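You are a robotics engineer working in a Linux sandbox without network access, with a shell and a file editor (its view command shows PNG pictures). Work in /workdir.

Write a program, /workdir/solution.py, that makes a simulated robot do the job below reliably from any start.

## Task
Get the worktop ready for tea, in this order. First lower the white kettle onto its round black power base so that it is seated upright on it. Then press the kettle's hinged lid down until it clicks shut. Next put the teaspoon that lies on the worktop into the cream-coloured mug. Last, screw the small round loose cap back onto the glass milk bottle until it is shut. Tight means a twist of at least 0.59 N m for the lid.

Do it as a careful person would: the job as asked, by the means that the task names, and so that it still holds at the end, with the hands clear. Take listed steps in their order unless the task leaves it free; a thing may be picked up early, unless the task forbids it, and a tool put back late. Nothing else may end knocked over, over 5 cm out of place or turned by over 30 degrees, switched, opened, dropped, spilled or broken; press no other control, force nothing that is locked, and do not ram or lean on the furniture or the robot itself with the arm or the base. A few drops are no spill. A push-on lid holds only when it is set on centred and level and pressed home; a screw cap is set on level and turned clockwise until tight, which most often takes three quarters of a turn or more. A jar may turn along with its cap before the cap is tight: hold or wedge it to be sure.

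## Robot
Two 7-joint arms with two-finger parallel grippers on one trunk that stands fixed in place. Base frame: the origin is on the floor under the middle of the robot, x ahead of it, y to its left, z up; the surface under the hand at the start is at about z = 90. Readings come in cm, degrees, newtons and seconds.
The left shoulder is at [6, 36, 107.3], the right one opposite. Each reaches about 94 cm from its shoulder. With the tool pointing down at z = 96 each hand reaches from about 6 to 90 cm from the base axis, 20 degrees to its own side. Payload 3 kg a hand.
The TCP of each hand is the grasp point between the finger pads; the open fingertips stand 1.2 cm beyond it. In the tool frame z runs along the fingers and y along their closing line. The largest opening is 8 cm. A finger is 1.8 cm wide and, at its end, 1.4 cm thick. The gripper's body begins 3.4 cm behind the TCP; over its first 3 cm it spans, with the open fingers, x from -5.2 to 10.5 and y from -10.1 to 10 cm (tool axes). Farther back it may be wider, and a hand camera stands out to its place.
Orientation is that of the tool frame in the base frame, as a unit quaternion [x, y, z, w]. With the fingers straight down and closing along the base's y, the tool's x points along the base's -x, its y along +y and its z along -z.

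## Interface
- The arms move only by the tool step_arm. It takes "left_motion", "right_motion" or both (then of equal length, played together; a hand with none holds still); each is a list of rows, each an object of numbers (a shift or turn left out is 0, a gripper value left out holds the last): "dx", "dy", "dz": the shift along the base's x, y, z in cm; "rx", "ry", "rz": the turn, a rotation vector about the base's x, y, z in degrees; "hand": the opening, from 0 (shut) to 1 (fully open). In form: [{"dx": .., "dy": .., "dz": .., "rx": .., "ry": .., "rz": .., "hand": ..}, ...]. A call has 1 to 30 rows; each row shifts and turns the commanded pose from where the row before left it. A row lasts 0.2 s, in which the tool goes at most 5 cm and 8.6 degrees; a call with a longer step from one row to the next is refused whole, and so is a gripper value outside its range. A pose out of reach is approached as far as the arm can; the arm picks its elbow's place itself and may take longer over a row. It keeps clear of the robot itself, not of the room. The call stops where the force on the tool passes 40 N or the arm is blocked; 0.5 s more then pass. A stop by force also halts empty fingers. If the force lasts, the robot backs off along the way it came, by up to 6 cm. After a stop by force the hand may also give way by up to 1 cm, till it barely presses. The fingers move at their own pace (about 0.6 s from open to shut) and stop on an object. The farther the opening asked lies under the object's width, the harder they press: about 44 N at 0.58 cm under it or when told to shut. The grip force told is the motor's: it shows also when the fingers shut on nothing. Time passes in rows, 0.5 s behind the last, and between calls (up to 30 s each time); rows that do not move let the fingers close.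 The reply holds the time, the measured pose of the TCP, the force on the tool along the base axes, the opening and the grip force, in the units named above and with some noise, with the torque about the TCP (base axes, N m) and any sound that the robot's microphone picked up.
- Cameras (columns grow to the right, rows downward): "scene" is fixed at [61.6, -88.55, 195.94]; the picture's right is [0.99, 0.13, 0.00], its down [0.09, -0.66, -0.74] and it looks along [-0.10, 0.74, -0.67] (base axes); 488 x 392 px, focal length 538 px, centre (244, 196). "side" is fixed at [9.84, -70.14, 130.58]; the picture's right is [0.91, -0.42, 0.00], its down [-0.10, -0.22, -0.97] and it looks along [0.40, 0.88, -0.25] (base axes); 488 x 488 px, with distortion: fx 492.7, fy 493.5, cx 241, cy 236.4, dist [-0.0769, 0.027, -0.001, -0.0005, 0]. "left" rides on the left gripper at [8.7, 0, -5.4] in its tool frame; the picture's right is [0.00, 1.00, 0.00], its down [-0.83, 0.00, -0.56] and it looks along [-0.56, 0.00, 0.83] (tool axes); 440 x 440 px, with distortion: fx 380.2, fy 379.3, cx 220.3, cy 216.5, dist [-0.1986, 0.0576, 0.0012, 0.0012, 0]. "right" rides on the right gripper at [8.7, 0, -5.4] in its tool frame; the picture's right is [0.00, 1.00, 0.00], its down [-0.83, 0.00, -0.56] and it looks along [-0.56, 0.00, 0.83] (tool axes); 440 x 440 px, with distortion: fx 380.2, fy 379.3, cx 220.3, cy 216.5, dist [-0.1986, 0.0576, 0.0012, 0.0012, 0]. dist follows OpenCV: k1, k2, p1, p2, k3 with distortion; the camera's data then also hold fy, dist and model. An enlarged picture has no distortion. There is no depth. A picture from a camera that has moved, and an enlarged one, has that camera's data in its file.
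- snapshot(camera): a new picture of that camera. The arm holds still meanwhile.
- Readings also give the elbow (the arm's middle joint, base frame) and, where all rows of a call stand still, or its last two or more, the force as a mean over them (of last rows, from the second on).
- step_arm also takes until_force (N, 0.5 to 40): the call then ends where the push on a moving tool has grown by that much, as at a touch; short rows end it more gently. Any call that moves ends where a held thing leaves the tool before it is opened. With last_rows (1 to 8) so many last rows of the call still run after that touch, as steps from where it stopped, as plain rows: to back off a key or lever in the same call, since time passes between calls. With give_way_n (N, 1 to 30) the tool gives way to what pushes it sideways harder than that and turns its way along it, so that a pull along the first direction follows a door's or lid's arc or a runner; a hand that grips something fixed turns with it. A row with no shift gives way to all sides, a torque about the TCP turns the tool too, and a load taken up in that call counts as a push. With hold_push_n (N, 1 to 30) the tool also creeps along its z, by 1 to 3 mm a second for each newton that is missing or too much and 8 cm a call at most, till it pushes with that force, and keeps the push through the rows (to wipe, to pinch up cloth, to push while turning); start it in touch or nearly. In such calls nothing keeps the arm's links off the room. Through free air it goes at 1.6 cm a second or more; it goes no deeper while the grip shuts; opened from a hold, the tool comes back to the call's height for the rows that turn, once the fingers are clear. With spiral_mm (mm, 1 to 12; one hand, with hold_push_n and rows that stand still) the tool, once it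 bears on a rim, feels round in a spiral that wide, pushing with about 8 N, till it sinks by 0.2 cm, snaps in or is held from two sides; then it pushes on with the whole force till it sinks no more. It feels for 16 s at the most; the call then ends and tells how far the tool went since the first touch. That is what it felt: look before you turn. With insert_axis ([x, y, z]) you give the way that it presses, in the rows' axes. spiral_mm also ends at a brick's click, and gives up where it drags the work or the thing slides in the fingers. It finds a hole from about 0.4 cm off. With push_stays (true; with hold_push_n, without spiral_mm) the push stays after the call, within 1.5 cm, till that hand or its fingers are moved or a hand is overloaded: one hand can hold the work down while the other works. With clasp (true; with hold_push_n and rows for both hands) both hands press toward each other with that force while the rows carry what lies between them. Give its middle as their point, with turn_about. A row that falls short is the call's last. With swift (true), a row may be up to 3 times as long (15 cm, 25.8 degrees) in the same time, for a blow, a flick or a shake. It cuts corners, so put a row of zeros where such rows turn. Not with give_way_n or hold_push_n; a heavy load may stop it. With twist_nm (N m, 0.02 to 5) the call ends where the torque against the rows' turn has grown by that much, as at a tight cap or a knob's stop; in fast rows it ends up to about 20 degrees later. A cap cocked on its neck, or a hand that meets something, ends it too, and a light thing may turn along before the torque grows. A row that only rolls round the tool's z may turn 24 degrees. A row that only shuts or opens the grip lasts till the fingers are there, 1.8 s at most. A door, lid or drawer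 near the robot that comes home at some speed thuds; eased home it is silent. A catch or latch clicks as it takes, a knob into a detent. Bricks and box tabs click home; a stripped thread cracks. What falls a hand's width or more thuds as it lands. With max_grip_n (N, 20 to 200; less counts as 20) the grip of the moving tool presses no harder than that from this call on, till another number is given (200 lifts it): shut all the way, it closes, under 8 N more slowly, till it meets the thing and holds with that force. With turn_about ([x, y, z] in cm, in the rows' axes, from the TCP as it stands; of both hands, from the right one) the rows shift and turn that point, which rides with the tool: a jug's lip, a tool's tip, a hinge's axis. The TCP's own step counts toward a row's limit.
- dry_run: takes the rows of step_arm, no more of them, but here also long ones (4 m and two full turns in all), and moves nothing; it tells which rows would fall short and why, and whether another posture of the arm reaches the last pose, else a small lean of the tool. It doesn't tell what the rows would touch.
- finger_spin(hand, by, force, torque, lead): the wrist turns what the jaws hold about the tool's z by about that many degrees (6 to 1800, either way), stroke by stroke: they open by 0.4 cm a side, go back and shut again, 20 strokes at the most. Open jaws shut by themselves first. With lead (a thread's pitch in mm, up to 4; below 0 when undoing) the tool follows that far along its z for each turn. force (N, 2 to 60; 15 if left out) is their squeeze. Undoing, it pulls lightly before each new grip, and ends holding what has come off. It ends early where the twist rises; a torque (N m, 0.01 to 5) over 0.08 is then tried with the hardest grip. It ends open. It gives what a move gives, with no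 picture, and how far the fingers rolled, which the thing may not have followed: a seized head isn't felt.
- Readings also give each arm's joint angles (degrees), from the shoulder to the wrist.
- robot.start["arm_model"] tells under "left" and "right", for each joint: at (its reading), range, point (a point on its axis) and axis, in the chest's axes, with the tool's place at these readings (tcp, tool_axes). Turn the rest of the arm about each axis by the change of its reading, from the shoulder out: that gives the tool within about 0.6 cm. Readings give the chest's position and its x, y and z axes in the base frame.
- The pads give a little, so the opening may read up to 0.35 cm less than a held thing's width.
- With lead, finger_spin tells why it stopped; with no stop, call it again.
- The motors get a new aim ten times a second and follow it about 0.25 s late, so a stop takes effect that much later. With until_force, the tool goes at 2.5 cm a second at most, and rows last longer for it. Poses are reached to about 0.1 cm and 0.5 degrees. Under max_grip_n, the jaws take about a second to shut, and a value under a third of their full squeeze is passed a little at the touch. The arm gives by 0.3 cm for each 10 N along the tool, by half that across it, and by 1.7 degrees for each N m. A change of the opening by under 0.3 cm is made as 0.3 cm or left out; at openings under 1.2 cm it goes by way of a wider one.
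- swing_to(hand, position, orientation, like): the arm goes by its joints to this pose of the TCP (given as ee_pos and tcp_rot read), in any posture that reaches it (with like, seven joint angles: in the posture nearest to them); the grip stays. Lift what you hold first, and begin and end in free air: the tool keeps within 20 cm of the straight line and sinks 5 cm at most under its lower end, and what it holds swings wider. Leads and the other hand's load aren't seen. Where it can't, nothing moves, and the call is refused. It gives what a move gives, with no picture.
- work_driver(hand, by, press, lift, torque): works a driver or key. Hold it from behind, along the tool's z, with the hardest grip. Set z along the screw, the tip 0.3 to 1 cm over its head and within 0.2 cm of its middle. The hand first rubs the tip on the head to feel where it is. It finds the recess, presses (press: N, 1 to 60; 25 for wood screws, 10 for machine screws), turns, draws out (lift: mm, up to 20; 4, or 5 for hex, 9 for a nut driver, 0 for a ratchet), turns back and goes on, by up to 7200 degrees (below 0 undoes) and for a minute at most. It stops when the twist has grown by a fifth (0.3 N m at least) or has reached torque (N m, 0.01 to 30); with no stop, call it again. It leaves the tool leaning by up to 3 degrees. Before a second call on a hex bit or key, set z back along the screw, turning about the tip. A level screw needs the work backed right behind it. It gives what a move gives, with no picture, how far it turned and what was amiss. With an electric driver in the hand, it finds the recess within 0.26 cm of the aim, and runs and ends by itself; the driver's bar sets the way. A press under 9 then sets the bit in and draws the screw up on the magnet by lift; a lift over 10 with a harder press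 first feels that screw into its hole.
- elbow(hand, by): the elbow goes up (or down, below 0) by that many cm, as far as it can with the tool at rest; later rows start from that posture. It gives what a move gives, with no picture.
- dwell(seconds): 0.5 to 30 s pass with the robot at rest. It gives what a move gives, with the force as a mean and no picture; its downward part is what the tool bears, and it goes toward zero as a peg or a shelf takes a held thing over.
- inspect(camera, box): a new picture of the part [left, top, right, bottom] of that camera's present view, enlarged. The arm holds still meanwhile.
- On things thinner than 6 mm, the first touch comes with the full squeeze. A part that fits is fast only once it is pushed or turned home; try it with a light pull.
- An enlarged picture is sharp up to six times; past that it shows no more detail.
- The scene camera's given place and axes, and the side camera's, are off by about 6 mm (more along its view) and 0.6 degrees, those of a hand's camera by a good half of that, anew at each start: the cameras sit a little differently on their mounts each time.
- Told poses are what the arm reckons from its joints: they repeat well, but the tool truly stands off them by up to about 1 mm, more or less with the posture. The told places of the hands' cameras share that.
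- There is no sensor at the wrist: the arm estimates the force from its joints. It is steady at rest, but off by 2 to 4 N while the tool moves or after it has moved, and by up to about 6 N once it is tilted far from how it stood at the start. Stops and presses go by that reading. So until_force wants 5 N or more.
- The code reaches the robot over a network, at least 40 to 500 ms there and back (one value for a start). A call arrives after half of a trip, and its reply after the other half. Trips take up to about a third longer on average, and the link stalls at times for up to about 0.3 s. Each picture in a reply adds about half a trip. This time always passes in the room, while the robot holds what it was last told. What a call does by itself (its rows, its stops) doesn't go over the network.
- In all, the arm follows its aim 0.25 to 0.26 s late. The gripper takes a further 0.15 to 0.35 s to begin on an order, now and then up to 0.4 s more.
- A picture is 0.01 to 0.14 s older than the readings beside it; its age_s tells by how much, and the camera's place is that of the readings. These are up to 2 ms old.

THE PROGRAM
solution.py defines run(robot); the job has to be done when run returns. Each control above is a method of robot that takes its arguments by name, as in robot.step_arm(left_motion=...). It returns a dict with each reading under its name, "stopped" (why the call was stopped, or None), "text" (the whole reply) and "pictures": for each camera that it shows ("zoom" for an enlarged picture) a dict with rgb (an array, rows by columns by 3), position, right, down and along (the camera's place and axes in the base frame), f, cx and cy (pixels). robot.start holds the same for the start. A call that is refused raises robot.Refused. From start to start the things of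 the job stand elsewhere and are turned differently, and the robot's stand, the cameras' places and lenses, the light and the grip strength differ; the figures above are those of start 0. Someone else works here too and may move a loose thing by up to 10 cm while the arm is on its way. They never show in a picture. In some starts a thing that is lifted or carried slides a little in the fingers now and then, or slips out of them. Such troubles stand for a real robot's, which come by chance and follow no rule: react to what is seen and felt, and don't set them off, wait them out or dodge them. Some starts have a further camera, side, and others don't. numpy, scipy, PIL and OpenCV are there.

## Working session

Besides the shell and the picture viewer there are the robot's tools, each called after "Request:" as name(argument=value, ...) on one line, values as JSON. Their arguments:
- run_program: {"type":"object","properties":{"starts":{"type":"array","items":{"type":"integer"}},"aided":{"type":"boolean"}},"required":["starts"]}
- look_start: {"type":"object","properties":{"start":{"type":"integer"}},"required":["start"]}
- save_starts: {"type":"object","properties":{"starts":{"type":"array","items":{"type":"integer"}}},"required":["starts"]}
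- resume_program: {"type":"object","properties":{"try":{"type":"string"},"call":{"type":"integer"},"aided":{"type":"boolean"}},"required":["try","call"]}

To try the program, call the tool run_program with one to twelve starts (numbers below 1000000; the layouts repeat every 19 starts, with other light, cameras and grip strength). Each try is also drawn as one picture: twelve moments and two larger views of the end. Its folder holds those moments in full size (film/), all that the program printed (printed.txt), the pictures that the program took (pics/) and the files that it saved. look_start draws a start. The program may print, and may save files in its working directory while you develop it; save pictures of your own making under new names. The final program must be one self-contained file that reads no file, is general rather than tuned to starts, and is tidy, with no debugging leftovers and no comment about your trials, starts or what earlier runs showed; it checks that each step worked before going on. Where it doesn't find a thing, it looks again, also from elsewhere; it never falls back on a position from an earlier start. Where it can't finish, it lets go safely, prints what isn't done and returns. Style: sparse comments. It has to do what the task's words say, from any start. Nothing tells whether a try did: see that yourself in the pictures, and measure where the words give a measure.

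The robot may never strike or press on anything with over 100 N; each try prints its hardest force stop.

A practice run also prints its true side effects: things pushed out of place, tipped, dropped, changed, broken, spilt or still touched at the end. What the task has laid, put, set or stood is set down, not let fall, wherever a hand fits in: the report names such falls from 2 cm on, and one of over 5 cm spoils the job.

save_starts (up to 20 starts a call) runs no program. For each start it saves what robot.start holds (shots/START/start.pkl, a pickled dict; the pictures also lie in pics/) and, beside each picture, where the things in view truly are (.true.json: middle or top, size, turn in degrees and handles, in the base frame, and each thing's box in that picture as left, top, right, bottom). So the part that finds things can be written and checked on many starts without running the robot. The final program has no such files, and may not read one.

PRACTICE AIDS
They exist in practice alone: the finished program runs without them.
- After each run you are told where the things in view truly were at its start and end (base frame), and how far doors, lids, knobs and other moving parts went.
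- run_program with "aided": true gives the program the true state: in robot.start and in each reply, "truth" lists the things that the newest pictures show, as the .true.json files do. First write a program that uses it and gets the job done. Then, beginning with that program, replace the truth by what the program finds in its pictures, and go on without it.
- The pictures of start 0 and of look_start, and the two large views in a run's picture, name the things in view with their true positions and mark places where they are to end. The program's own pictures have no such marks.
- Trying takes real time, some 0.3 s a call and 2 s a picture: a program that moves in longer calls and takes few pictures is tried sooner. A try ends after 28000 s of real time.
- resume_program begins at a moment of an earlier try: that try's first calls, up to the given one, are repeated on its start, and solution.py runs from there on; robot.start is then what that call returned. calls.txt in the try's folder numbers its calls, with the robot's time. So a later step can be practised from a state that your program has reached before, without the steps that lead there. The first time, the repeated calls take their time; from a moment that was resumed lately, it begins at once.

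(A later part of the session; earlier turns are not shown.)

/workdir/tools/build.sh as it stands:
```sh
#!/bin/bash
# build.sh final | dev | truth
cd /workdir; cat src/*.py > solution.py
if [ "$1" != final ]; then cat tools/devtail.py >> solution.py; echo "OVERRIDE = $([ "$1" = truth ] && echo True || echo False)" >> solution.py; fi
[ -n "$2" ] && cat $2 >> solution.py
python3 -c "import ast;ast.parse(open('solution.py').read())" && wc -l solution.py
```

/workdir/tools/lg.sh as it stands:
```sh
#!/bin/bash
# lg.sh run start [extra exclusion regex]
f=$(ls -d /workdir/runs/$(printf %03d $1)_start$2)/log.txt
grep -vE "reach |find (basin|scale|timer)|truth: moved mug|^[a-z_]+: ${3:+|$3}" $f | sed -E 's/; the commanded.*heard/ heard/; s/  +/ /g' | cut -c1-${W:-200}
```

```bash
cd /workdir && tools/build.sh final && awk 'length>120' solution.py | wc -l && sed -n 1,560p solution.py
```

```text
1980 solution.py
0
"""Tea things: seat the kettle, shut its lid, put the teaspoon in the mug, cap the milk bottle.

Lengths are in cm, angles in degrees, forces in N. Poses are 4 x 4 matrices in the robot's base
frame, and most helpers take whole batches of them.
"""
import itertools
from collections import namedtuple
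from contextlib import contextmanager, suppress

import cv2
import numpy as np
from numpy.linalg import inv
from scipy import ndimage
from scipy.spatial import KDTree
from scipy.spatial.transform import Rotation

TOP = 90.0
AHEAD, LEFT, UP = np.eye(3)
HANDS = ("left", "right")
RNG = np.random.default_rng(1)


class Trouble(Exception):
    """A step did not go as planned."""


# ---------------------------------------------------------------- geometry

def norm(v):
    return np.sqrt(np.einsum("...i,...i", v, v))


def unit(v):
    v = np.asarray(v, float)
    return v / np.maximum(norm(v), 1e-9)[..., None]


def xyz(x, y, z):
    return np.stack(np.broadcast_arrays(x, y, z), -1).astype(float)


def heading(angle):
    return xyz(np.cos(np.radians(angle)), np.sin(np.radians(angle)), 0)


def bearing(v):
    return np.degrees(np.arctan2(v[..., 1], v[..., 0]))


def wrap(angle):
    return (angle + 180.0) % 360.0 - 180.0


def level(v, z=0.0):
    return xyz(v[..., 0], v[..., 1], z)


def spin(vector):
    """Rotation matrix of a rotation vector."""
    angle = np.radians(norm(vector))[..., None, None]
    cross = np.cross(np.eye(3), unit(vector)[..., None, :])
    return np.eye(3) + np.sin(angle) * cross + (1 - np.cos(angle)) * (cross @ cross)


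def turn(axis, angle):
    return spin(np.asarray(angle, float)[..., None] * axis)


def turn_between(a, b):
    """Rotation vector that takes the orientation of pose a to that of pose b."""
    m = b[..., :3, :3] @ np.swapaxes(a[..., :3, :3], -1, -2)
    sine = xyz(m[..., 2, 1] - m[..., 1, 2], m[..., 0, 2] - m[..., 2, 0], m[..., 1, 0] - m[..., 0, 1])
    return unit(sine) * np.degrees(np.arctan2(norm(sine), np.einsum("...ii", m) - 1))[..., None]


def frame(position=(0, 0, 0), axes=np.eye(3)):
    T = np.zeros(np.broadcast_shapes(np.shape(position)[:-1], axes.shape[:-2]) + (4, 4))
    T[..., :3, :3], T[..., :3, 3], T[..., 3, 3] = axes, position, 1
    return T


def upright(position, yaw=0.0):
    return frame(position, turn(UP, yaw))


def place(T):
    return T[..., :3, 3]


def yaw_of(T):
    return bearing(T[..., :3, 0])


def apply(T, points):
    """Points (..., n, 3) or one point, taken out of the frames T."""
    points = np.asarray(points, float)
    moved = points @ np.swapaxes(T[..., :3, :3], -1, -2)
    return moved + (place(T) if points.ndim == 1 else place(T)[..., None, :])


def shifted(T, by):
    return frame(place(T) + by, T[..., :3, :3])


def lifted(T, height):
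    return shifted(T, xyz(0, 0, height))


def backed(T, distance):
    return shifted(T, -np.asarray(distance)[..., None] * T[..., :3, 2])


def tool_pose(position, azimuth, lean=0.0, roll=0.0):
    """Fingers lean from straight down toward the azimuth; at roll 0 the camera is on the underside."""
    return frame(position, turn(UP, azimuth) @ turn(LEFT, 180 - np.asarray(lean)) @ turn(UP, roll))


def blend(a, b, count):
    """Poses (..., count, 4, 4) on the straight way from a, which is left out, to b."""
    part = np.arange(1, count + 1)[:, None] / count
    return frame(place(a)[..., None, :] + part * (place(b) - place(a))[..., None, :],
                 spin(part * turn_between(a, b)[..., None, :]) @ a[..., None, :3, :3])


def chain(first, *legs):
    """A path from the first pose through legs (pose, count of steps)."""
    parts = [first[..., None, :, :]]
    for goal, count in legs:
        parts.append(blend(parts[-1][..., -1, :, :], goal, count))
    batch = np.broadcast_shapes(*(part.shape[:-3] for part in parts))
    return np.concatenate([np.broadcast_to(part, batch + part.shape[-3:]) for part in parts], -3)


def resample(path, step, angle, ease=0):
    """Poses along a path, at most step and angle apart, with some slower ones at either end."""
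    shifts, turns = np.diff(place(path), axis=0), turn_between(path[:-1], path[1:])
    marks = np.r_[0, np.cumsum(np.maximum(norm(shifts) / step, norm(turns) / angle) + 1e-6)]
    rows = np.arange(int(np.ceil(marks[-1])) + ease)
    speed = np.minimum(np.minimum(rows + 1, len(rows) - rows), ease + 1)
    at = np.interp(np.cumsum(speed) / speed.sum() * marks[-1], marks, np.arange(len(marks)))
    leg = np.minimum(at.astype(int), len(shifts) - 1)
    part = (at - leg)[:, None]
    return frame(place(path)[leg] + part * shifts[leg], spin(part * turns[leg]) @ path[leg, :3, :3])


def spacing(a, b):
    """Distances between all points of a and all points of b."""
    square = (a * a).sum(-1)[..., None] + (b * b).sum(-1)[..., None, :] - 2 * a @ np.swapaxes(b, -1, -2)
    return np.sqrt(np.maximum(square, 0))


def polyline(corners, step):
    """Evenly spread points along a line through the corners; further columns are interpolated too."""
    corners = np.array(corners, float)
    marks = np.r_[0, np.cumsum(norm(np.diff(corners[:, :3], axis=0)))]
    at = np.linspace(0, marks[-1], int(marks[-1] / step) + 2)
    return np.stack([np.interp(at, marks, column) for column in corners.T], -1)


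def draw(low, high, count):
    return RNG.uniform(low, high, count)


def in_parts(function, size, *batches):
    """Applies a function to about so many rows of the batches at a time, to save memory."""
    count = len(batches[0]) // size + 1
    return np.concatenate([function(*rows) for rows in zip(*(np.array_split(batch, count) for batch in batches))])


# ---------------------------------------------------------------- the arms

# Balls (joint, x, y, z, radius) that cover the right arm at zero readings, from its shoulder.
LINK_BALLS = np.array([
    (1, 0, -7.5, 0, 6.0), (1, 0, -2, -6, 6.5), (1, 0, 0, -14, 6.5), (1, 0, 0, -24, 8.0),
    (2, 0, 7.5, 0, 6.0), (2, 0, 3, 6, 6.5), (2, 0, 0, 13, 6.2), (2, 0, 0, 19, 6.2),
    (3, 1, 1, 25, 6.2), (3, 5, 3.5, 29, 6.0), (3, 8.2, 6, 31.6, 5.8),
    (4, 8.2, -6, 31.6, 5.8), (4, 8.2, 0, 31.6, 5.8), (4, 4, -3.5, 35, 6.0), (4, 0.3, -0.5, 40, 6.2),
    (5, 0, 0.5, 47, 6.2), (5, 0, 5, 52, 4.8), (5, 0, 7.7, 57, 3.8), (5, 0, 8.7, 62.5, 4.0),
    (5, 0, 8.2, 70, 5.2), (5, 0, 3, 70, 5.5),
    (6, 0, -1, 70, 5.2), (6, -8.8, 0, 66, 5.0), (6, -7.5, 0, 71, 5.4), (7, -8.8, 0, 77, 4.8)], float)
# Balls (x, y, z, radius) in the tool frame: hand body, wrist buttons, camera and its mount.
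HAND_BALLS = np.array(
    [(0, y, -5.6, 2.2) for y in np.linspace(-8.2, 8.2, 7)]
    + [(0, y, -8.0, 3.0) for y in np.linspace(-7.6, 7.6, 5)]
    + [(0, 6.2, -12.2, 3.0), (0, -6.2, -12.2, 3.0), (9.0, 0, -5.8, 2.0), (6.0, 0, -7.8, 1.4)]
    + [(-4.0, y, z, 1.5) for y in (-1.0, 1.0) for z in (-5.6, -7.6)], float)
LINKS, BODY = len(LINK_BALLS), len(LINK_BALLS) + len(HAND_BALLS)
REST = np.array([0.0, -32.0, 0.0, 105.0, 0.0, 100.0, 0.0])
STRAIGHTEST_ELBOW = 35.0  # nearer to full stretch, a tool pose no longer settles the posture


def finger_balls(opening):
    """The fingers, and the room that they close through."""
    return np.array([(0, s * (opening / 2 + y), z, r) for s in (-1, 0, 1)
                     for y, z, r in ((0.7, 0.3, 1.0), (1.2, -2.0, 1.4))], float)


class Arm:
    """Kinematics of one arm, for many postures at once."""

    def __init__(self, model, chest, mirrored):
        self.low, self.high = np.array(model["range"], float).T
        self.low[3] = STRAIGHTEST_ELBOW
        self.axes = unit(model["axis"])
        self.points = np.array(model["point"], float) + chest
        self.shoulder = self.points[0].copy()
        tcp = frame(np.array(model["tcp"]) + chest, Rotation.from_matrix(np.array(model["tool_axes"]).T).as_matrix())
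        links = self.links(-np.array(model["at"], float)[None])[0]
        self.axes = np.einsum("jab,jb->ja", links[:, :3, :3], self.axes)
        self.points = np.array([apply(T, p) for T, p in zip(links, self.points)])
        self.tcp = links[6] @ tcp
        self.ball_link = LINK_BALLS[:, 0].astype(int) - 1
        self.ball_place = LINK_BALLS[:, 1:4] * [1, -1 if mirrored else 1, 1] + self.shoulder
        stock = RNG.uniform(np.maximum(self.low + 8, -150), np.minimum(self.high - 8, 195), (100000, 7))
        poses = in_parts(self.pose, 5000, stock)
        useful = (np.abs(place(poses)[:, 2] - TOP - 25) < 35) & (place(poses)[:, 0] > -10) & (poses[:, 2, 2] < 0.4)
        self.stock, self.index = stock[useful], KDTree(np.c_[place(poses), 20 * poses[:, :3, 2]][useful])

    def links(self, q):
        K = np.cross(np.eye(3), self.axes[:, None, :])
        twist = frame(-(K @ self.points[..., None])[..., 0], K)
        twist[:, 3, 3] = 0
        a = np.radians(q)[..., None, None]
        T = np.eye(4) + np.sin(a) * twist + (1 - np.cos(a)) * (twist @ twist)
        for j in range(1, 7):
            T[:, j] = T[:, j - 1] @ T[:, j]
        return T

    def pose(self, q):
        return self.links(np.reshape(q, (-1, 7)))[:, 6].reshape(np.shape(q)[:-1] + (4, 4)) @ self.tcp

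    def solve(self, goals, q, rounds=30, damping=0.05):
        """Damped least squares from the postures q; gives the postures and which of them arrived."""
        q, busy = np.array(q, float), np.arange(len(q))
        for _ in range(rounds):
            links = self.links(q[busy])
            tool = links[:, 6] @ self.tcp
            miss = np.c_[(place(goals[busy]) - place(tool)) / 30, np.radians(turn_between(tool, goals[busy]))]
            far = norm(miss) > 1.5e-3
            busy, links, tool, miss = busy[far], links[far], tool[far], miss[far]
            if not len(busy):
                break
            axes = (links[..., :3, :3] @ self.axes[..., None])[..., 0]
            points = (links[..., :3, :3] @ self.points[..., None])[..., 0] + place(links)
            Jt = np.concatenate([np.cross(axes, place(tool)[:, None] - points) / 30, axes], -1)
            miss *= np.minimum(1, 0.6 / norm(miss))[:, None]
            step = Jt @ np.linalg.solve(Jt.transpose(0, 2, 1) @ Jt + damping ** 2 * np.eye(6), miss[..., None])
            q[busy] = np.clip(q[busy] + np.degrees(step[..., 0]), self.low, self.high)
        return q, ~np.isin(np.arange(len(q)), busy)

    def seeds(self, goals):
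        """For each goal, one of the stored postures that bring the tool near it."""
        near = self.index.query(np.c_[place(goals), 20 * goals[:, :3, 2]], 12)[1]
        q = self.stock[near[np.arange(len(goals)), RNG.integers(0, 12, len(goals))]]
        poses, middle = self.pose(q), (self.low[6] + self.high[6]) / 2
        roll = bearing((inv(poses) @ goals)[:, :3, 0]) * np.sign(self.axes[6] @ self.tcp[:3, 2])
        q[:, 6] = np.clip(middle + wrap(q[:, 6] + roll - middle), self.low[6], self.high[6])
        return q

    def slack(self, q):
        return np.minimum(q - self.low, self.high - q).min(-1)

    def balls(self, q, riding):
        """Centres (posture, ball, xyz) and radii of the links' balls, then of those riding on the tool."""
        links = self.links(q)
        own = links[:, self.ball_link]
        centres = (own[..., :3, :3] @ self.ball_place[..., None])[..., 0] + place(own)
        return (np.concatenate([centres, apply(links[:, 6] @ self.tcp, riding[:, :3])], 1),
                np.r_[LINK_BALLS[:, 4], riding[:, 3]])


# ---------------------------------------------------------------- obstacles and path planning

class Solid:
    """Boxes (three ranges), upright cylinders (x, y, radius, low, high) and balls (x, y, z, radius)."""

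    def __init__(self, boxes=(), cylinders=(), balls=()):
        self.boxes = np.array(boxes, float).reshape(-1, 3, 2)
        self.cylinders = np.array(cylinders, float).reshape(-1, 5)
        self.balls = np.array(balls, float).reshape(-1, 4)
        hoops = [np.c_[[x, y, z] + (r - 1) * heading(np.arange(0, 360, 25)), np.ones(15)]
                 for x, y, r, low, high in self.cylinders for z in np.arange(low + 1, high, 3.0)]
        self.shell = np.vstack(hoops + [self.balls])
        corners = np.vstack([self.boxes[..., 0], self.boxes[..., 1], self.shell[:, :3] - self.shell[:, 3:] - 3,
                             self.shell[:, :3] + self.shell[:, 3:] + 3])
        self.bounds = corners.min(0) - 12, corners.max(0) + 12

    def distance(self, points):
        """Distance of points from the surface, negative inside; only near ones are told exactly."""
        result = np.full(points.shape[:-1], 20.0)
        near = ((points > self.bounds[0]) & (points < self.bounds[1])).all(-1)
        points, best = points[near], result[near]
        for box in self.boxes:
            out = np.abs(points - box.mean(1)) - (box[:, 1] - box[:, 0]) / 2
            best = np.minimum(best, norm(np.maximum(out, 0)) + np.minimum(out.max(-1, initial=-99), 0))
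        for x, y, radius, low, high in self.cylinders:
            side = np.hypot(points[:, 0] - x, points[:, 1] - y) - radius
            end = np.abs(points[:, 2] - (low + high) / 2) - (high - low) / 2
            best = np.minimum(best, np.hypot(side.clip(0), end.clip(0)) + np.minimum(np.maximum(side, end), 0))
        if len(self.balls):
            best = np.minimum(best, (spacing(points, self.balls[:, :3]) - self.balls[:, 3]).min(-1))
        result[near] = best
        return result


def distance_to(placed, points):
    """Distance of points from the nearest of some solids, each given as (pose, solid)."""
    def nearest(part):
        return np.min([solid.distance(apply(inv(pose), part)) for pose, solid in placed], 0)

    return in_parts(nearest, 20000, points.reshape(-1, 3)).reshape(points.shape[:-1])


Plan = namedtuple("Plan", "index posture score")
Task = namedtuple("Task", "solid poses")


class Space:
    """The room that one arm and its hand have among the obstacles and over the worktop."""

    def __init__(self, arm, posture, obstacles, worktop, opening):
        self.arm, self.posture, self.obstacles, self.worktop = arm, posture, obstacles, worktop
        self.riding, self.pits = np.vstack([HAND_BALLS, finger_balls(opening)]), []

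    def laden(self, balls, pits):
        """Adds a small load, which is not to be taken into the pits."""
        self.riding, self.pits = np.vstack([self.riding, balls]), pits
        return self

    def gaps(self, centres, radii, body, task):
        """Least gap of balls; at a task only the first so many keep off the worktop and its thing.

        Gaps to these two count for more, as their places are known best."""
        least = (distance_to(self.obstacles, centres) - radii).min(-1)
        if task is not None:
            centres, radii = centres[..., :body, :], radii[:body]
            handled = (task.solid.distance(apply(inv(task.poses), centres)) - radii).min(-1)
            least = np.minimum(least, 2.5 * handled + 0.5)
        return np.minimum(least, 1.5 * (distance_to([self.worktop], centres) - radii).min(-1))

    def clearance(self, q, task=None):
        """Least gap for each posture; the arm's links count with an extra margin."""
        centres, radii = self.arm.balls(q.reshape(-1, 7), self.riding)
        padded = radii + (np.arange(len(radii)) < LINKS)
        least = self.gaps(centres[:, 4:].reshape(q.shape[:-1] + (-1, 3)), padded[4:], BODY - 4, task)
        for near, far, margin in ((slice(0, 8), slice(19, None), 1.5), (slice(8, 19), slice(LINKS, None), -1.0)):
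            own = spacing(centres[:, near], centres[:, far]) - radii[near, None] - radii[far]
            least = np.minimum(least, own.min((1, 2)).reshape(least.shape) - margin)
        if self.pits:
            least = np.minimum(least, distance_to(self.pits, centres[:, -1]).reshape(least.shape))
        return least

    def passable(self, paths, task, need=0.4):
        """The numbers of the paths along which the hand alone has room."""
        index = np.flatnonzero(norm(place(paths) - self.arm.shoulder).max(1) < 100)
        for step in RNG.permutation(paths.shape[1]):
            here = task and Task(task.solid, np.broadcast_to(task.poses, paths.shape)[index, step])
            centres = apply(paths[index, step], self.riding[:, :3])
            index = index[self.gaps(centres, self.riding[:, 3], len(HAND_BALLS), here) > need]
        return index

    def sift(self, paths, task=None, merit=0.0, tries=600, need=0.4, thrift=0.004):
        """Ranks the tool paths (path, step) that the arm can follow, each with a posture to start in.

        A task gives the solid that is handled and its pose at every step. Thrift favours nearby postures."""
        index = self.passable(paths, task, need)
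        if not len(index):
            return []
        index = np.resize(RNG.permutation(index), tries)
        q = self.arm.seeds(paths[index, 0])
        q[::4] = self.posture + RNG.normal(0, 12, q[::4].shape)
        q, fine = self.arm.solve(paths[index, 0], q)
        index, track, stride = index[fine], q[fine, None], np.zeros(fine.sum())
        for step in range(1, paths.shape[1]):
            q, fine = self.arm.solve(paths[index, step], track[:, -1], rounds=7, damping=0.02)
            stride = np.maximum(stride, np.abs(q - track[:, -1]).max(1, initial=0))
            fine &= stride < 28
            index, track, stride = index[fine], np.concatenate([track, q[:, None]], 1)[fine], stride[fine]
        if not len(index):
            return []
        poses = np.broadcast_to(task.poses if task else np.eye(4), paths.shape)[index]
        gap = in_parts(lambda q, at: self.clearance(q, task and Task(task.solid, at)), 50, track, poses)
        slack = self.arm.slack(track).min(1)
        score = (np.minimum(gap.min(1), 3) + 0.3 * np.minimum(gap, 4).mean(1) + 0.12 * np.minimum(slack, 18)
                 - 0.05 * stride + np.broadcast_to(merit, len(paths))[index]
                 - thrift * norm(track[:, 0] - self.posture) - 0.003 * norm(track[:, 0, :5] - REST[:5]))
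        fine = (gap.min(1) > need) & (slack > 4)
        return [Plan(index[i], track[i, 0], score[i]) for i in np.argsort(-score) if fine[i]]

    def route(self, goal, margin, rounds=700):
        """Postures that lead to the goal by straight joint moves (bidirectional RRT), or None."""
        start = self.posture
        ends = self.clearance(np.array([start, goal])) - 0.15

        def free(a, b):
            q = np.linspace(a, b, int(np.abs(b - a).max() / 2.0) + 2)
            need = np.minimum(ends[0] + margin * norm(q - start) / 30, ends[1] + margin * norm(q - goal) / 30)
            return (self.clearance(q) >= np.minimum(need, margin)).all()

        def grow(tree, target):
            nodes, parents = tree
            i = int(np.argmin(norm(np.array(nodes) - target)))
            way = target - nodes[i]
            new = nodes[i] + way * min(1.0, RNG.uniform(15, 70) / max(norm(way), 1e-6))
            if not free(nodes[i], new):
                return None
            nodes.append(new)
            parents.append(i)
            return new

        def branch(tree):
            i, out = len(tree[0]) - 1, []
            while i >= 0:
                out.append(tree[0][i])
                i = tree[1][i]
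            return out

        if free(start, goal):
            return [start, goal]
        trees = [([start], [-1]), ([goal], [-1])]
        for k in range(rounds):
            target = start + RNG.uniform() * (goal - start) + RNG.normal(0, 30 + 0.1 * k, 7)
            reached = new = grow(trees[k % 2], np.clip(target, self.arm.low + 4, self.arm.high - 4))
            while reached is not None:
                reached = grow(trees[1 - k % 2], new)
                if reached is not None and norm(reached - new) < 1e-6:
                    return self.shorten(branch(trees[0])[::-1] + branch(trees[1])[1:], free)
        return None

    @staticmethod
    def shorten(path, free):
        for _ in range(30):
            if len(path) < 3:
                break
            i, j = np.sort(RNG.choice(len(path) - 1, 2, replace=False))
            a, b = (path[k] + RNG.uniform() * (path[k + 1] - path[k]) for k in (i, j))
            if free(a, b):
                path = path[:i + 1] + [a, b] + path[j + 1:]
        out, i = [path[0]], 0
        while i < len(path) - 1:
            i = next(j for j in range(len(path) - 1, i, -1) if j == i + 1 or free(path[i], path[j]))
            out.append(path[i])
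        return out


# ---------------------------------------------------------------- the robot

def partner(hand):
    return HANDS[1 - HANDS.index(hand)]


class Rig:
    """The robot's controls, in poses and postures."""
    clicks = 0

    def __init__(self, robot):
        self.robot, self.read, self.arms, self.mounts = robot, dict(robot.start), {}, {}
        for hand in HANDS:
            data = self.read["pictures"][hand]
            self.arms[hand] = Arm(self.read["arm_model"][hand], np.array(self.read["chest position"]), hand == "left")
            self.mounts[hand] = true_mount(data, inv(self.pose(hand)) @ camera_pose(data), self.opening(hand))

    def call(self, name, **arguments):
        try:
            reply = getattr(self.robot, name)(**arguments)
        except self.robot.Refused as refusal:
            raise Trouble(f"{name} was refused: {refusal}") from refusal
        self.read.update(reply)
        self.clicks += "click" in str(reply.get("heard"))
        return reply

    def pose(self, hand):
        return frame(self.read[hand + "_ee_pos"], Rotation.from_quat(self.read[hand + "_tcp_rot"]).as_matrix())

    def joints(self, hand):
        return np.array(self.read[hand + "_joint angles"], float)

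    def opening(self, hand):
        return self.read[hand + "_gripper_width"]

    def twist(self, hand):
        return self.read[hand + "_wrist_torque"][2]

    def snapshot(self, hand):
        self.call("dwell", seconds=0.5)
        tool = self.pose(hand)
        picture = Picture(self.call("snapshot", camera=hand)["pictures"][hand], tool @ self.mounts[hand])
        for side in (-1, 1):
            picture.blank(apply(tool, (FINGER_HULL + [0, self.opening(hand) / 2, 0]) * [1, side, 1]))
        return picture

    def rows(self, hand, rows, **options):
        return self.call("step_arm", **{hand + "_motion": rows}, **options)

    def grip(self, hand, opening):
        self.rows(hand, [{"hand": opening / 8}, {}, {}], max_grip_n=200)

    def glide(self, hand, path, step=3.0, angle=7.0, ease=0, **options):
        """Takes the tool along a path of poses; tells why it was stopped, if it was."""
        def rows_for(poses, slow):
            return np.concatenate([poses[:1], resample(poses, step, angle, slow)])

        path = rows_for(np.concatenate([self.pose(hand)[None], path.reshape(-1, 4, 4)]), 0)
        marks = np.linspace(0, len(path) - 1, -(-len(path) // (28 - ease)) + 1).astype(int)
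        for a, b in itertools.pairwise(marks):
            poses = rows_for(path[a:b + 1], ease)
            changes = np.c_[np.diff(place(poses), axis=0), turn_between(poses[:-1], poses[1:])].round(4)
            rows = [dict(zip(("dx", "dy", "dz", "rx", "ry", "rz"), row)) for row in changes.tolist()]
            stopped = self.rows(hand, rows, **options)["stopped"]
            if stopped:
                return stopped
        return None

    def move(self, hand, path, *pace, **options):
        stopped = self.glide(hand, path, *pace, **options)
        if stopped or norm(place(self.pose(hand)) - place(path.reshape(-1, 4, 4)[-1])) > 1.5:
            raise Trouble(f"the {hand} hand did not get where it should: {stopped}")

    def roll(self, hand, angle, pace, **options):
        """Turns the tool about the upright through its TCP, and gives way a little to a push from the side."""
        tool, push = self.pose(hand), level(np.array(self.read[hand + "_force"]))
        axes = turn(UP, np.linspace(0, angle, 9)[1:]) @ tool[:3, :3]
        self.move(hand, frame(place(tool) + 0.008 * push, axes), 1.0, pace, **options)

    def travel(self, hand, route):
        """Follows a route of postures in swings that keep near their straight lines; tells whether all were taken."""
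        arm = self.arms[hand]

        def straight(tips):
            return (norm(tips - np.linspace(tips[0], tips[-1], len(tips))).max() < 9
                    and tips[:, 2].min() > tips[[0, -1], 2].min() - 3)

        for a, b in itertools.pairwise(route):
            for count in itertools.count(int(np.abs(b - a).max() // 100) + 1):
                q = np.linspace(a, b, 8 * count + 1)
                if all(straight(place(arm.pose(q[8 * k:8 * k + 9]))) for k in range(count)):
                    break
            for stop, goal in zip(q[8::8], arm.pose(q[8::8])):
                try:
                    reply = self.call("swing_to", hand=hand, position=place(goal).tolist(), like=stop.tolist(),
                                      orientation=Rotation.from_matrix(goal[:3, :3]).as_quat().tolist())
                except Trouble:
                    return False
                meant, reached = arm.balls(np.array([stop, self.joints(hand)]), HAND_BALLS)[0]
                if reply["stopped"] or norm(reached - meant).max() > 6:
                    raise Trouble(f"the {hand} arm left its way: {reply['stopped']}")
        return True


# ---------------------------------------------------------------- pictures

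# Edges of a finger pad, as pairs of ends in the tool frame, with y counted from the pad's face.
PAD_EDGES = np.array([
    ((0.90, -0.045, 1.00), (0.90, 0.945, 1.02)), ((0.89, 1.003, 0.90), (0.89, 1.007, -0.51)),
    ((0.82, 0.909, -0.51), (-0.85, 0.901, -0.51)), ((-0.86, 0.888, -0.52), (-0.85, 0.092, -0.50)),
    ((-0.87, 0.060, -0.50), (-0.87, 0.048, 0.12)), ((-0.49, -0.111, 0.48), (0.01, -0.293, 0.54))])
FINGER_HULL = np.array([(x, y, z) for x in (-1.1, 1.1)
                        for y, z in ((-0.4, 1.2), (1.7, 1.2), (-0.4, -0.6), (1.3, -3), (3.2, -3))])
```

```bash
cd /workdir && W=260 tools/lg.sh 56 2038 | head -90
```

```text
[ 7.0 #7 p3] room [ 43.81 124.26 90. ] 45.641901378043244
[ 7.0 #7 p3] ===== seat_kettle
[ 24.4 #22 p8] find kettle 0.58 at [ 15.61 74.51 90. 130.91]
[ 24.4 #22 p8] find base 0.48 at [ 6.11 84.18 90. 44.97]
[ 24.4 #22 p8] find mug 0.77 at [ 42.72 42.29 90. 157.59]
[ 24.4 #22 p8] find bottle 0.56 at [60.37 58.73 90. 44.97]
[ 24.4 #22 p8] find cap 0.57 at [57.88 33.7 90. 44.97]
[ 24.4 #22 p8] find spoon 0.46 at [ 56.62 20.74 90. 106.31]
[ 47.0 #25 p8] surveyed; room [ 44.41 124.44 90. ] 44.97345061705728 None
[ 51.8 #29 p9] find kettle 0.57 at [ 15.23 74.68 90. 130.5 ]
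[ 57.6 #32 p10] find base 0.01 at [26.16 88.26 90. 0. ]
[ 60.5 #35 p11] find base 0.00 at [26.34 89.18 90. 0. ]
[ 63.7 #38 p12] find base 0.16 at [ 7.31 65.81 90. 0. ]
[ 63.7 #38 p12] TROUBLE the base is not to be found
[ 63.7 #38 p12] ===== seat_kettle
[ 89.5 #57 p17] find kettle 0.71 at [ 15.12 74.5 90. 129.07]
[ 89.5 #57 p17] find base 0.36 at [56.97 98.06 90. 45.02]
[ 89.5 #57 p17] find mug 0.80 at [ 42.77 42.21 90. 158.82]
[ 89.5 #57 p17] find bottle 0.59 at [60.5 58.92 90. 44.97]
[ 89.5 #57 p17] find cap 0.70 at [57.95 33.74 90. 44.97]
[ 89.5 #57 p17] find spoon 0.33 at [ 56.82 20.67 90. 107.39]
[123.5 #73 p22] surveyed; room [ 44.51 124.41 90. ] 45.02119709998484 None
[128.5 #77 p23] find kettle 0.45 at [ 15.3 74.62 90. 128.8 ]
[135.7 #81 p24] find base 0.63 at [57.08 98.2 90. 45.02]
[135.7 #81 p24] cord 72 nearest 0.8 False
[135.7 #81 p24] carry kettle left from [15.3 74.62 90. ] yaw [129. 6.] to [20.16 72.43 90. ] entry [0. 0.] lifts [1 1 1 1 1 1 1 1 1 1 1 1] open 4.0
[156.1 #85 p25] confirm kettle 0.61 at [ 15.27 74.51 90. 128.8 ]
[160.5 #88 p26] confirm kettle 0.51 at [ 15.31 74.58 90. 129.33]
[165.2 #90 p26] grip left 0.29 41.4 [ 19.95 78.42 107.85]
[181.0 #98 p26] set_down left 0.05 [0.0, 1.0, -5.5] [-0.63, 0.24, 0.05] 0.29
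[186.1 #101 p26] legs [1.3 w0.29 ] [1.3 w0.29 ] [1.3 w0.29 ] [1.4 w0.29 ] [1.2 w0.29 ] [1.4 w0.29 ] [1.3 w0.29 ]
[189.4 #104 p27] find kettle 0.58 at [20.19 72.39 90. 4.18]
[189.4 #104 p27] carry kettle left from [20.19 72.39 90. ] yaw [ 4. -61.] to [57.08 98.2 91.7 ] entry [-9.5 -2.8] lifts [1 1 1 4 4 4 4 4 4 4 4 4] open 4.6
[206.2 #109 p28] confirm kettle 0.48 at [20.21 72.41 90. 4. ]
[210.4 #112 p29] confirm kettle 0.47 at [20.21 72.41 90. 4.09]
[214.9 #114 p29] grip left 2.43 40.8 [ 28.88 72.79 107.85]
[248.6 #145 p39] set_down left 0.48 [-0.2, 0.9, -4.4] [-0.11, -0.5, -0.45] 2.42
[262.6 #151 p40] set_down left -0.23 [-0.9, 2.1, -3.0] [-0.34, -0.21, -0.31] 2.41
[267.9 #154 p40] legs [1.6 w2.43 s0.97 d0.0 p0.0 a0] [1.3 w2.43 s0.96 d0.1 p0.0 a0] [3.5 w2.43 s0.95 d0.0 p0.0 a0] [3.8 w2.43 s0.95 d0.0 p0.0 a0] [3.6 w2.43 s0.95 d0.0 p0.0 a0] [3.7 w2.42 s0.94 d0.1 p0.0 a0] [3.7 w2.42 s0.95 d0.2 p0.0 a1] [3.7 w2.42 s0.94 d0.1
[273.4 #158 p41] find kettle 0.44 at [ 57. 98.27 91.7 -60.53]
[273.4 #158 p41] ===== shut_lid
[276.9 #159 p41] grip left 0.0 31.9 [ 39.93 76.16 126.28]
[283.7 #161 p41] step_arm stopped: heard: click
[288.5 #165 p42] lid marked 0.85
[298.9 #170 p42] step_arm stopped: stopped in row 18 (left hand): the force on the tool changed by as much as was asked heard: None
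[300.0 #171 p42] ===== put_spoon
[324.6 #190 p47] find mug 0.98 at [ 42.68 42.52 90. 157.59]
[324.6 #190 p47] find bottle 0.59 at [60.39 59.17 90. 44.97]
[324.6 #190 p47] find cap 0.70 at [57.76 33.97 90. 44.97]
[324.6 #190 p47] find spoon 0.32 at [ 56.71 21.09 90. 108.08]
[335.7 #191 p47] surveyed; room [ 43.87 124.76 90. ] 45.30767599755025 None
[339.2 #194 p48] find mug 0.89 at [ 42.59 42.51 90. 156.96]
[343.7 #197 p49] find spoon 0.41 at [ 56.58 21.08 90. 106.85]
[358.4 #202 p50] confirm spoon 0.47 at [ 56.71 21.14 90. 107.66]
[365.6 #204 p50] set_down left -0.17 [-2.4, 1.5, 2.6] [-0.37, -0.18, -0.22] 3.0
[368.0 #206 p50] grip left 0.69 40.5 [57.81 17.83 91.5 ]
[380.4 #212 p51] spoon_in_hand 0.34 rolled False pitch 0 shift [0. 0. 0.] centre [ 42.66 41.6 109.27] None
[386.6 #215 p52] spoon_in_hand 0.01 rolled False pitch 84 shift [-2.2 0. 0. ] centre [ 42.92 35.9 101.13] None
[389.4 #216 p52] set_down left 0.09 [-0.1, 0.0, 0.6] [0.01, 0.01, 0.0] 0.69
[397.3 #221 p53] spoon_in_mug 0.55
[397.3 #221 p53] ===== cap_bottle
[418.5 #239 p58] find mug 0.78 at [ 42.74 42.62 90. 156.87]
[418.5 #239 p58] find bottle 0.65 at [60.39 59.28 90. 44.97]
[418.5 #239 p58] find cap 0.67 at [57.84 34.15 90. 44.97]
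[425.6 #240 p58] surveyed; room [ 43.91 124.94 90. ] 45.35542248047783 None
[428.9 #243 p59] find cap 0.64 at [57.91 34.15 90. 44.97]
[432.1 #246 p60] find bottle 0.60 at [60.27 59.05 90. 44.97]
[434.8 #247 p60] carry bottle left from [60.27 59.05 90. ] yaw [45. 45.] to [64.78 19.7 90. ] entry [0. 0.] lifts [1 1 1 1 1 1 1 1 1 1 1 1] open 7.0
[461.9 #251 p61] confirm bottle 0.51 at [60.53 59. 90. 44.97]
[466.0 #254 p62] confirm bottle 0.60 at [60.56 59.01 90. 44.97]
[470.5 #256 p62] grip left 4.32 40.9 [ 60.59 59.04 106.01]
[488.7 #266 p62] set_down left -0.03 [-0.6, 2.3, -3.5] [-0.09, -0.17, -0.24] 4.32
[493.7 #269 p62] legs [1.3 w4.32 ] [1.3 w4.32 ] [1.3 w4.32 ] [1.3 w4.32 ] [1.3 w4.32 ] [1.3 w4.32 ] [1.3 w4.32 ] [1.3 w4.32 ] [1.3 w4.32 ]
[504.0 #275 p63] confirm bottle 0.56 at [64.84 19.65 90. 45.04]
[508.0 #278 p64] confirm bottle 0.60 at [64.86 19.61 90. 45.04]
[512.2 #280 p64] grip right 7.12 41.0 [64.89 18.98 97.05]
[518.6 #284 p65] confirm cap 0.45 at [58. 34.03 90. 44.97]
[525.3 #286 p65] set_down left -0.17 [-0.4, -0.5, 2.7] [0.2, -0.08, -0.02] 6.51
[528.2 #288 p65] grip left 4.26 41.0 [58.04 34.06 91.26]
[529.5 #290 p66] streaks 0.040 tilt None
[540.6 #297 p67] cap_is_held [0.55 0.49 0.33 0.28 0.28 0.22 0.1 0.07 0.06] at [ 64.81 19.47 113.5 20.24]
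[540.6 #297 p67] confirm bottle 0.46 at [64.86 19.54 90. 45.04]
[546.2 #299 p67] set_down left -0.18 [-2.2, 1.6, 2.3] [-0.06, -0.17, -0.07] 4.26
[575.5 #320 p67] screwed 0.85 sweep 310 [ 64.84 19.63 109.17]
[575.5 #320 p67] twists 4 -6 4 -6 -19 3 -4 -3 3 -10 -5 9 -6 -6 -7 2 39 36 60 73 81
[575.5 #320 p67] sides 2 1 2 1 1 2 2 1 2 1 0 2 1 1 2 1 2 2 1 1 3
[577.6 #321 p67] let go [0.09, -0.07, -0.07] [-0.7, -0.3, 0.1]
[584.7 #324 p67] ===== return_bottle
[613.9 #345 p72] find mug 0.88 at [ 42.64 42.45 90. 157.05]
[613.9 #345 p72] find bottle 0.65 at [64.67 19.65 90. 45.04]
```

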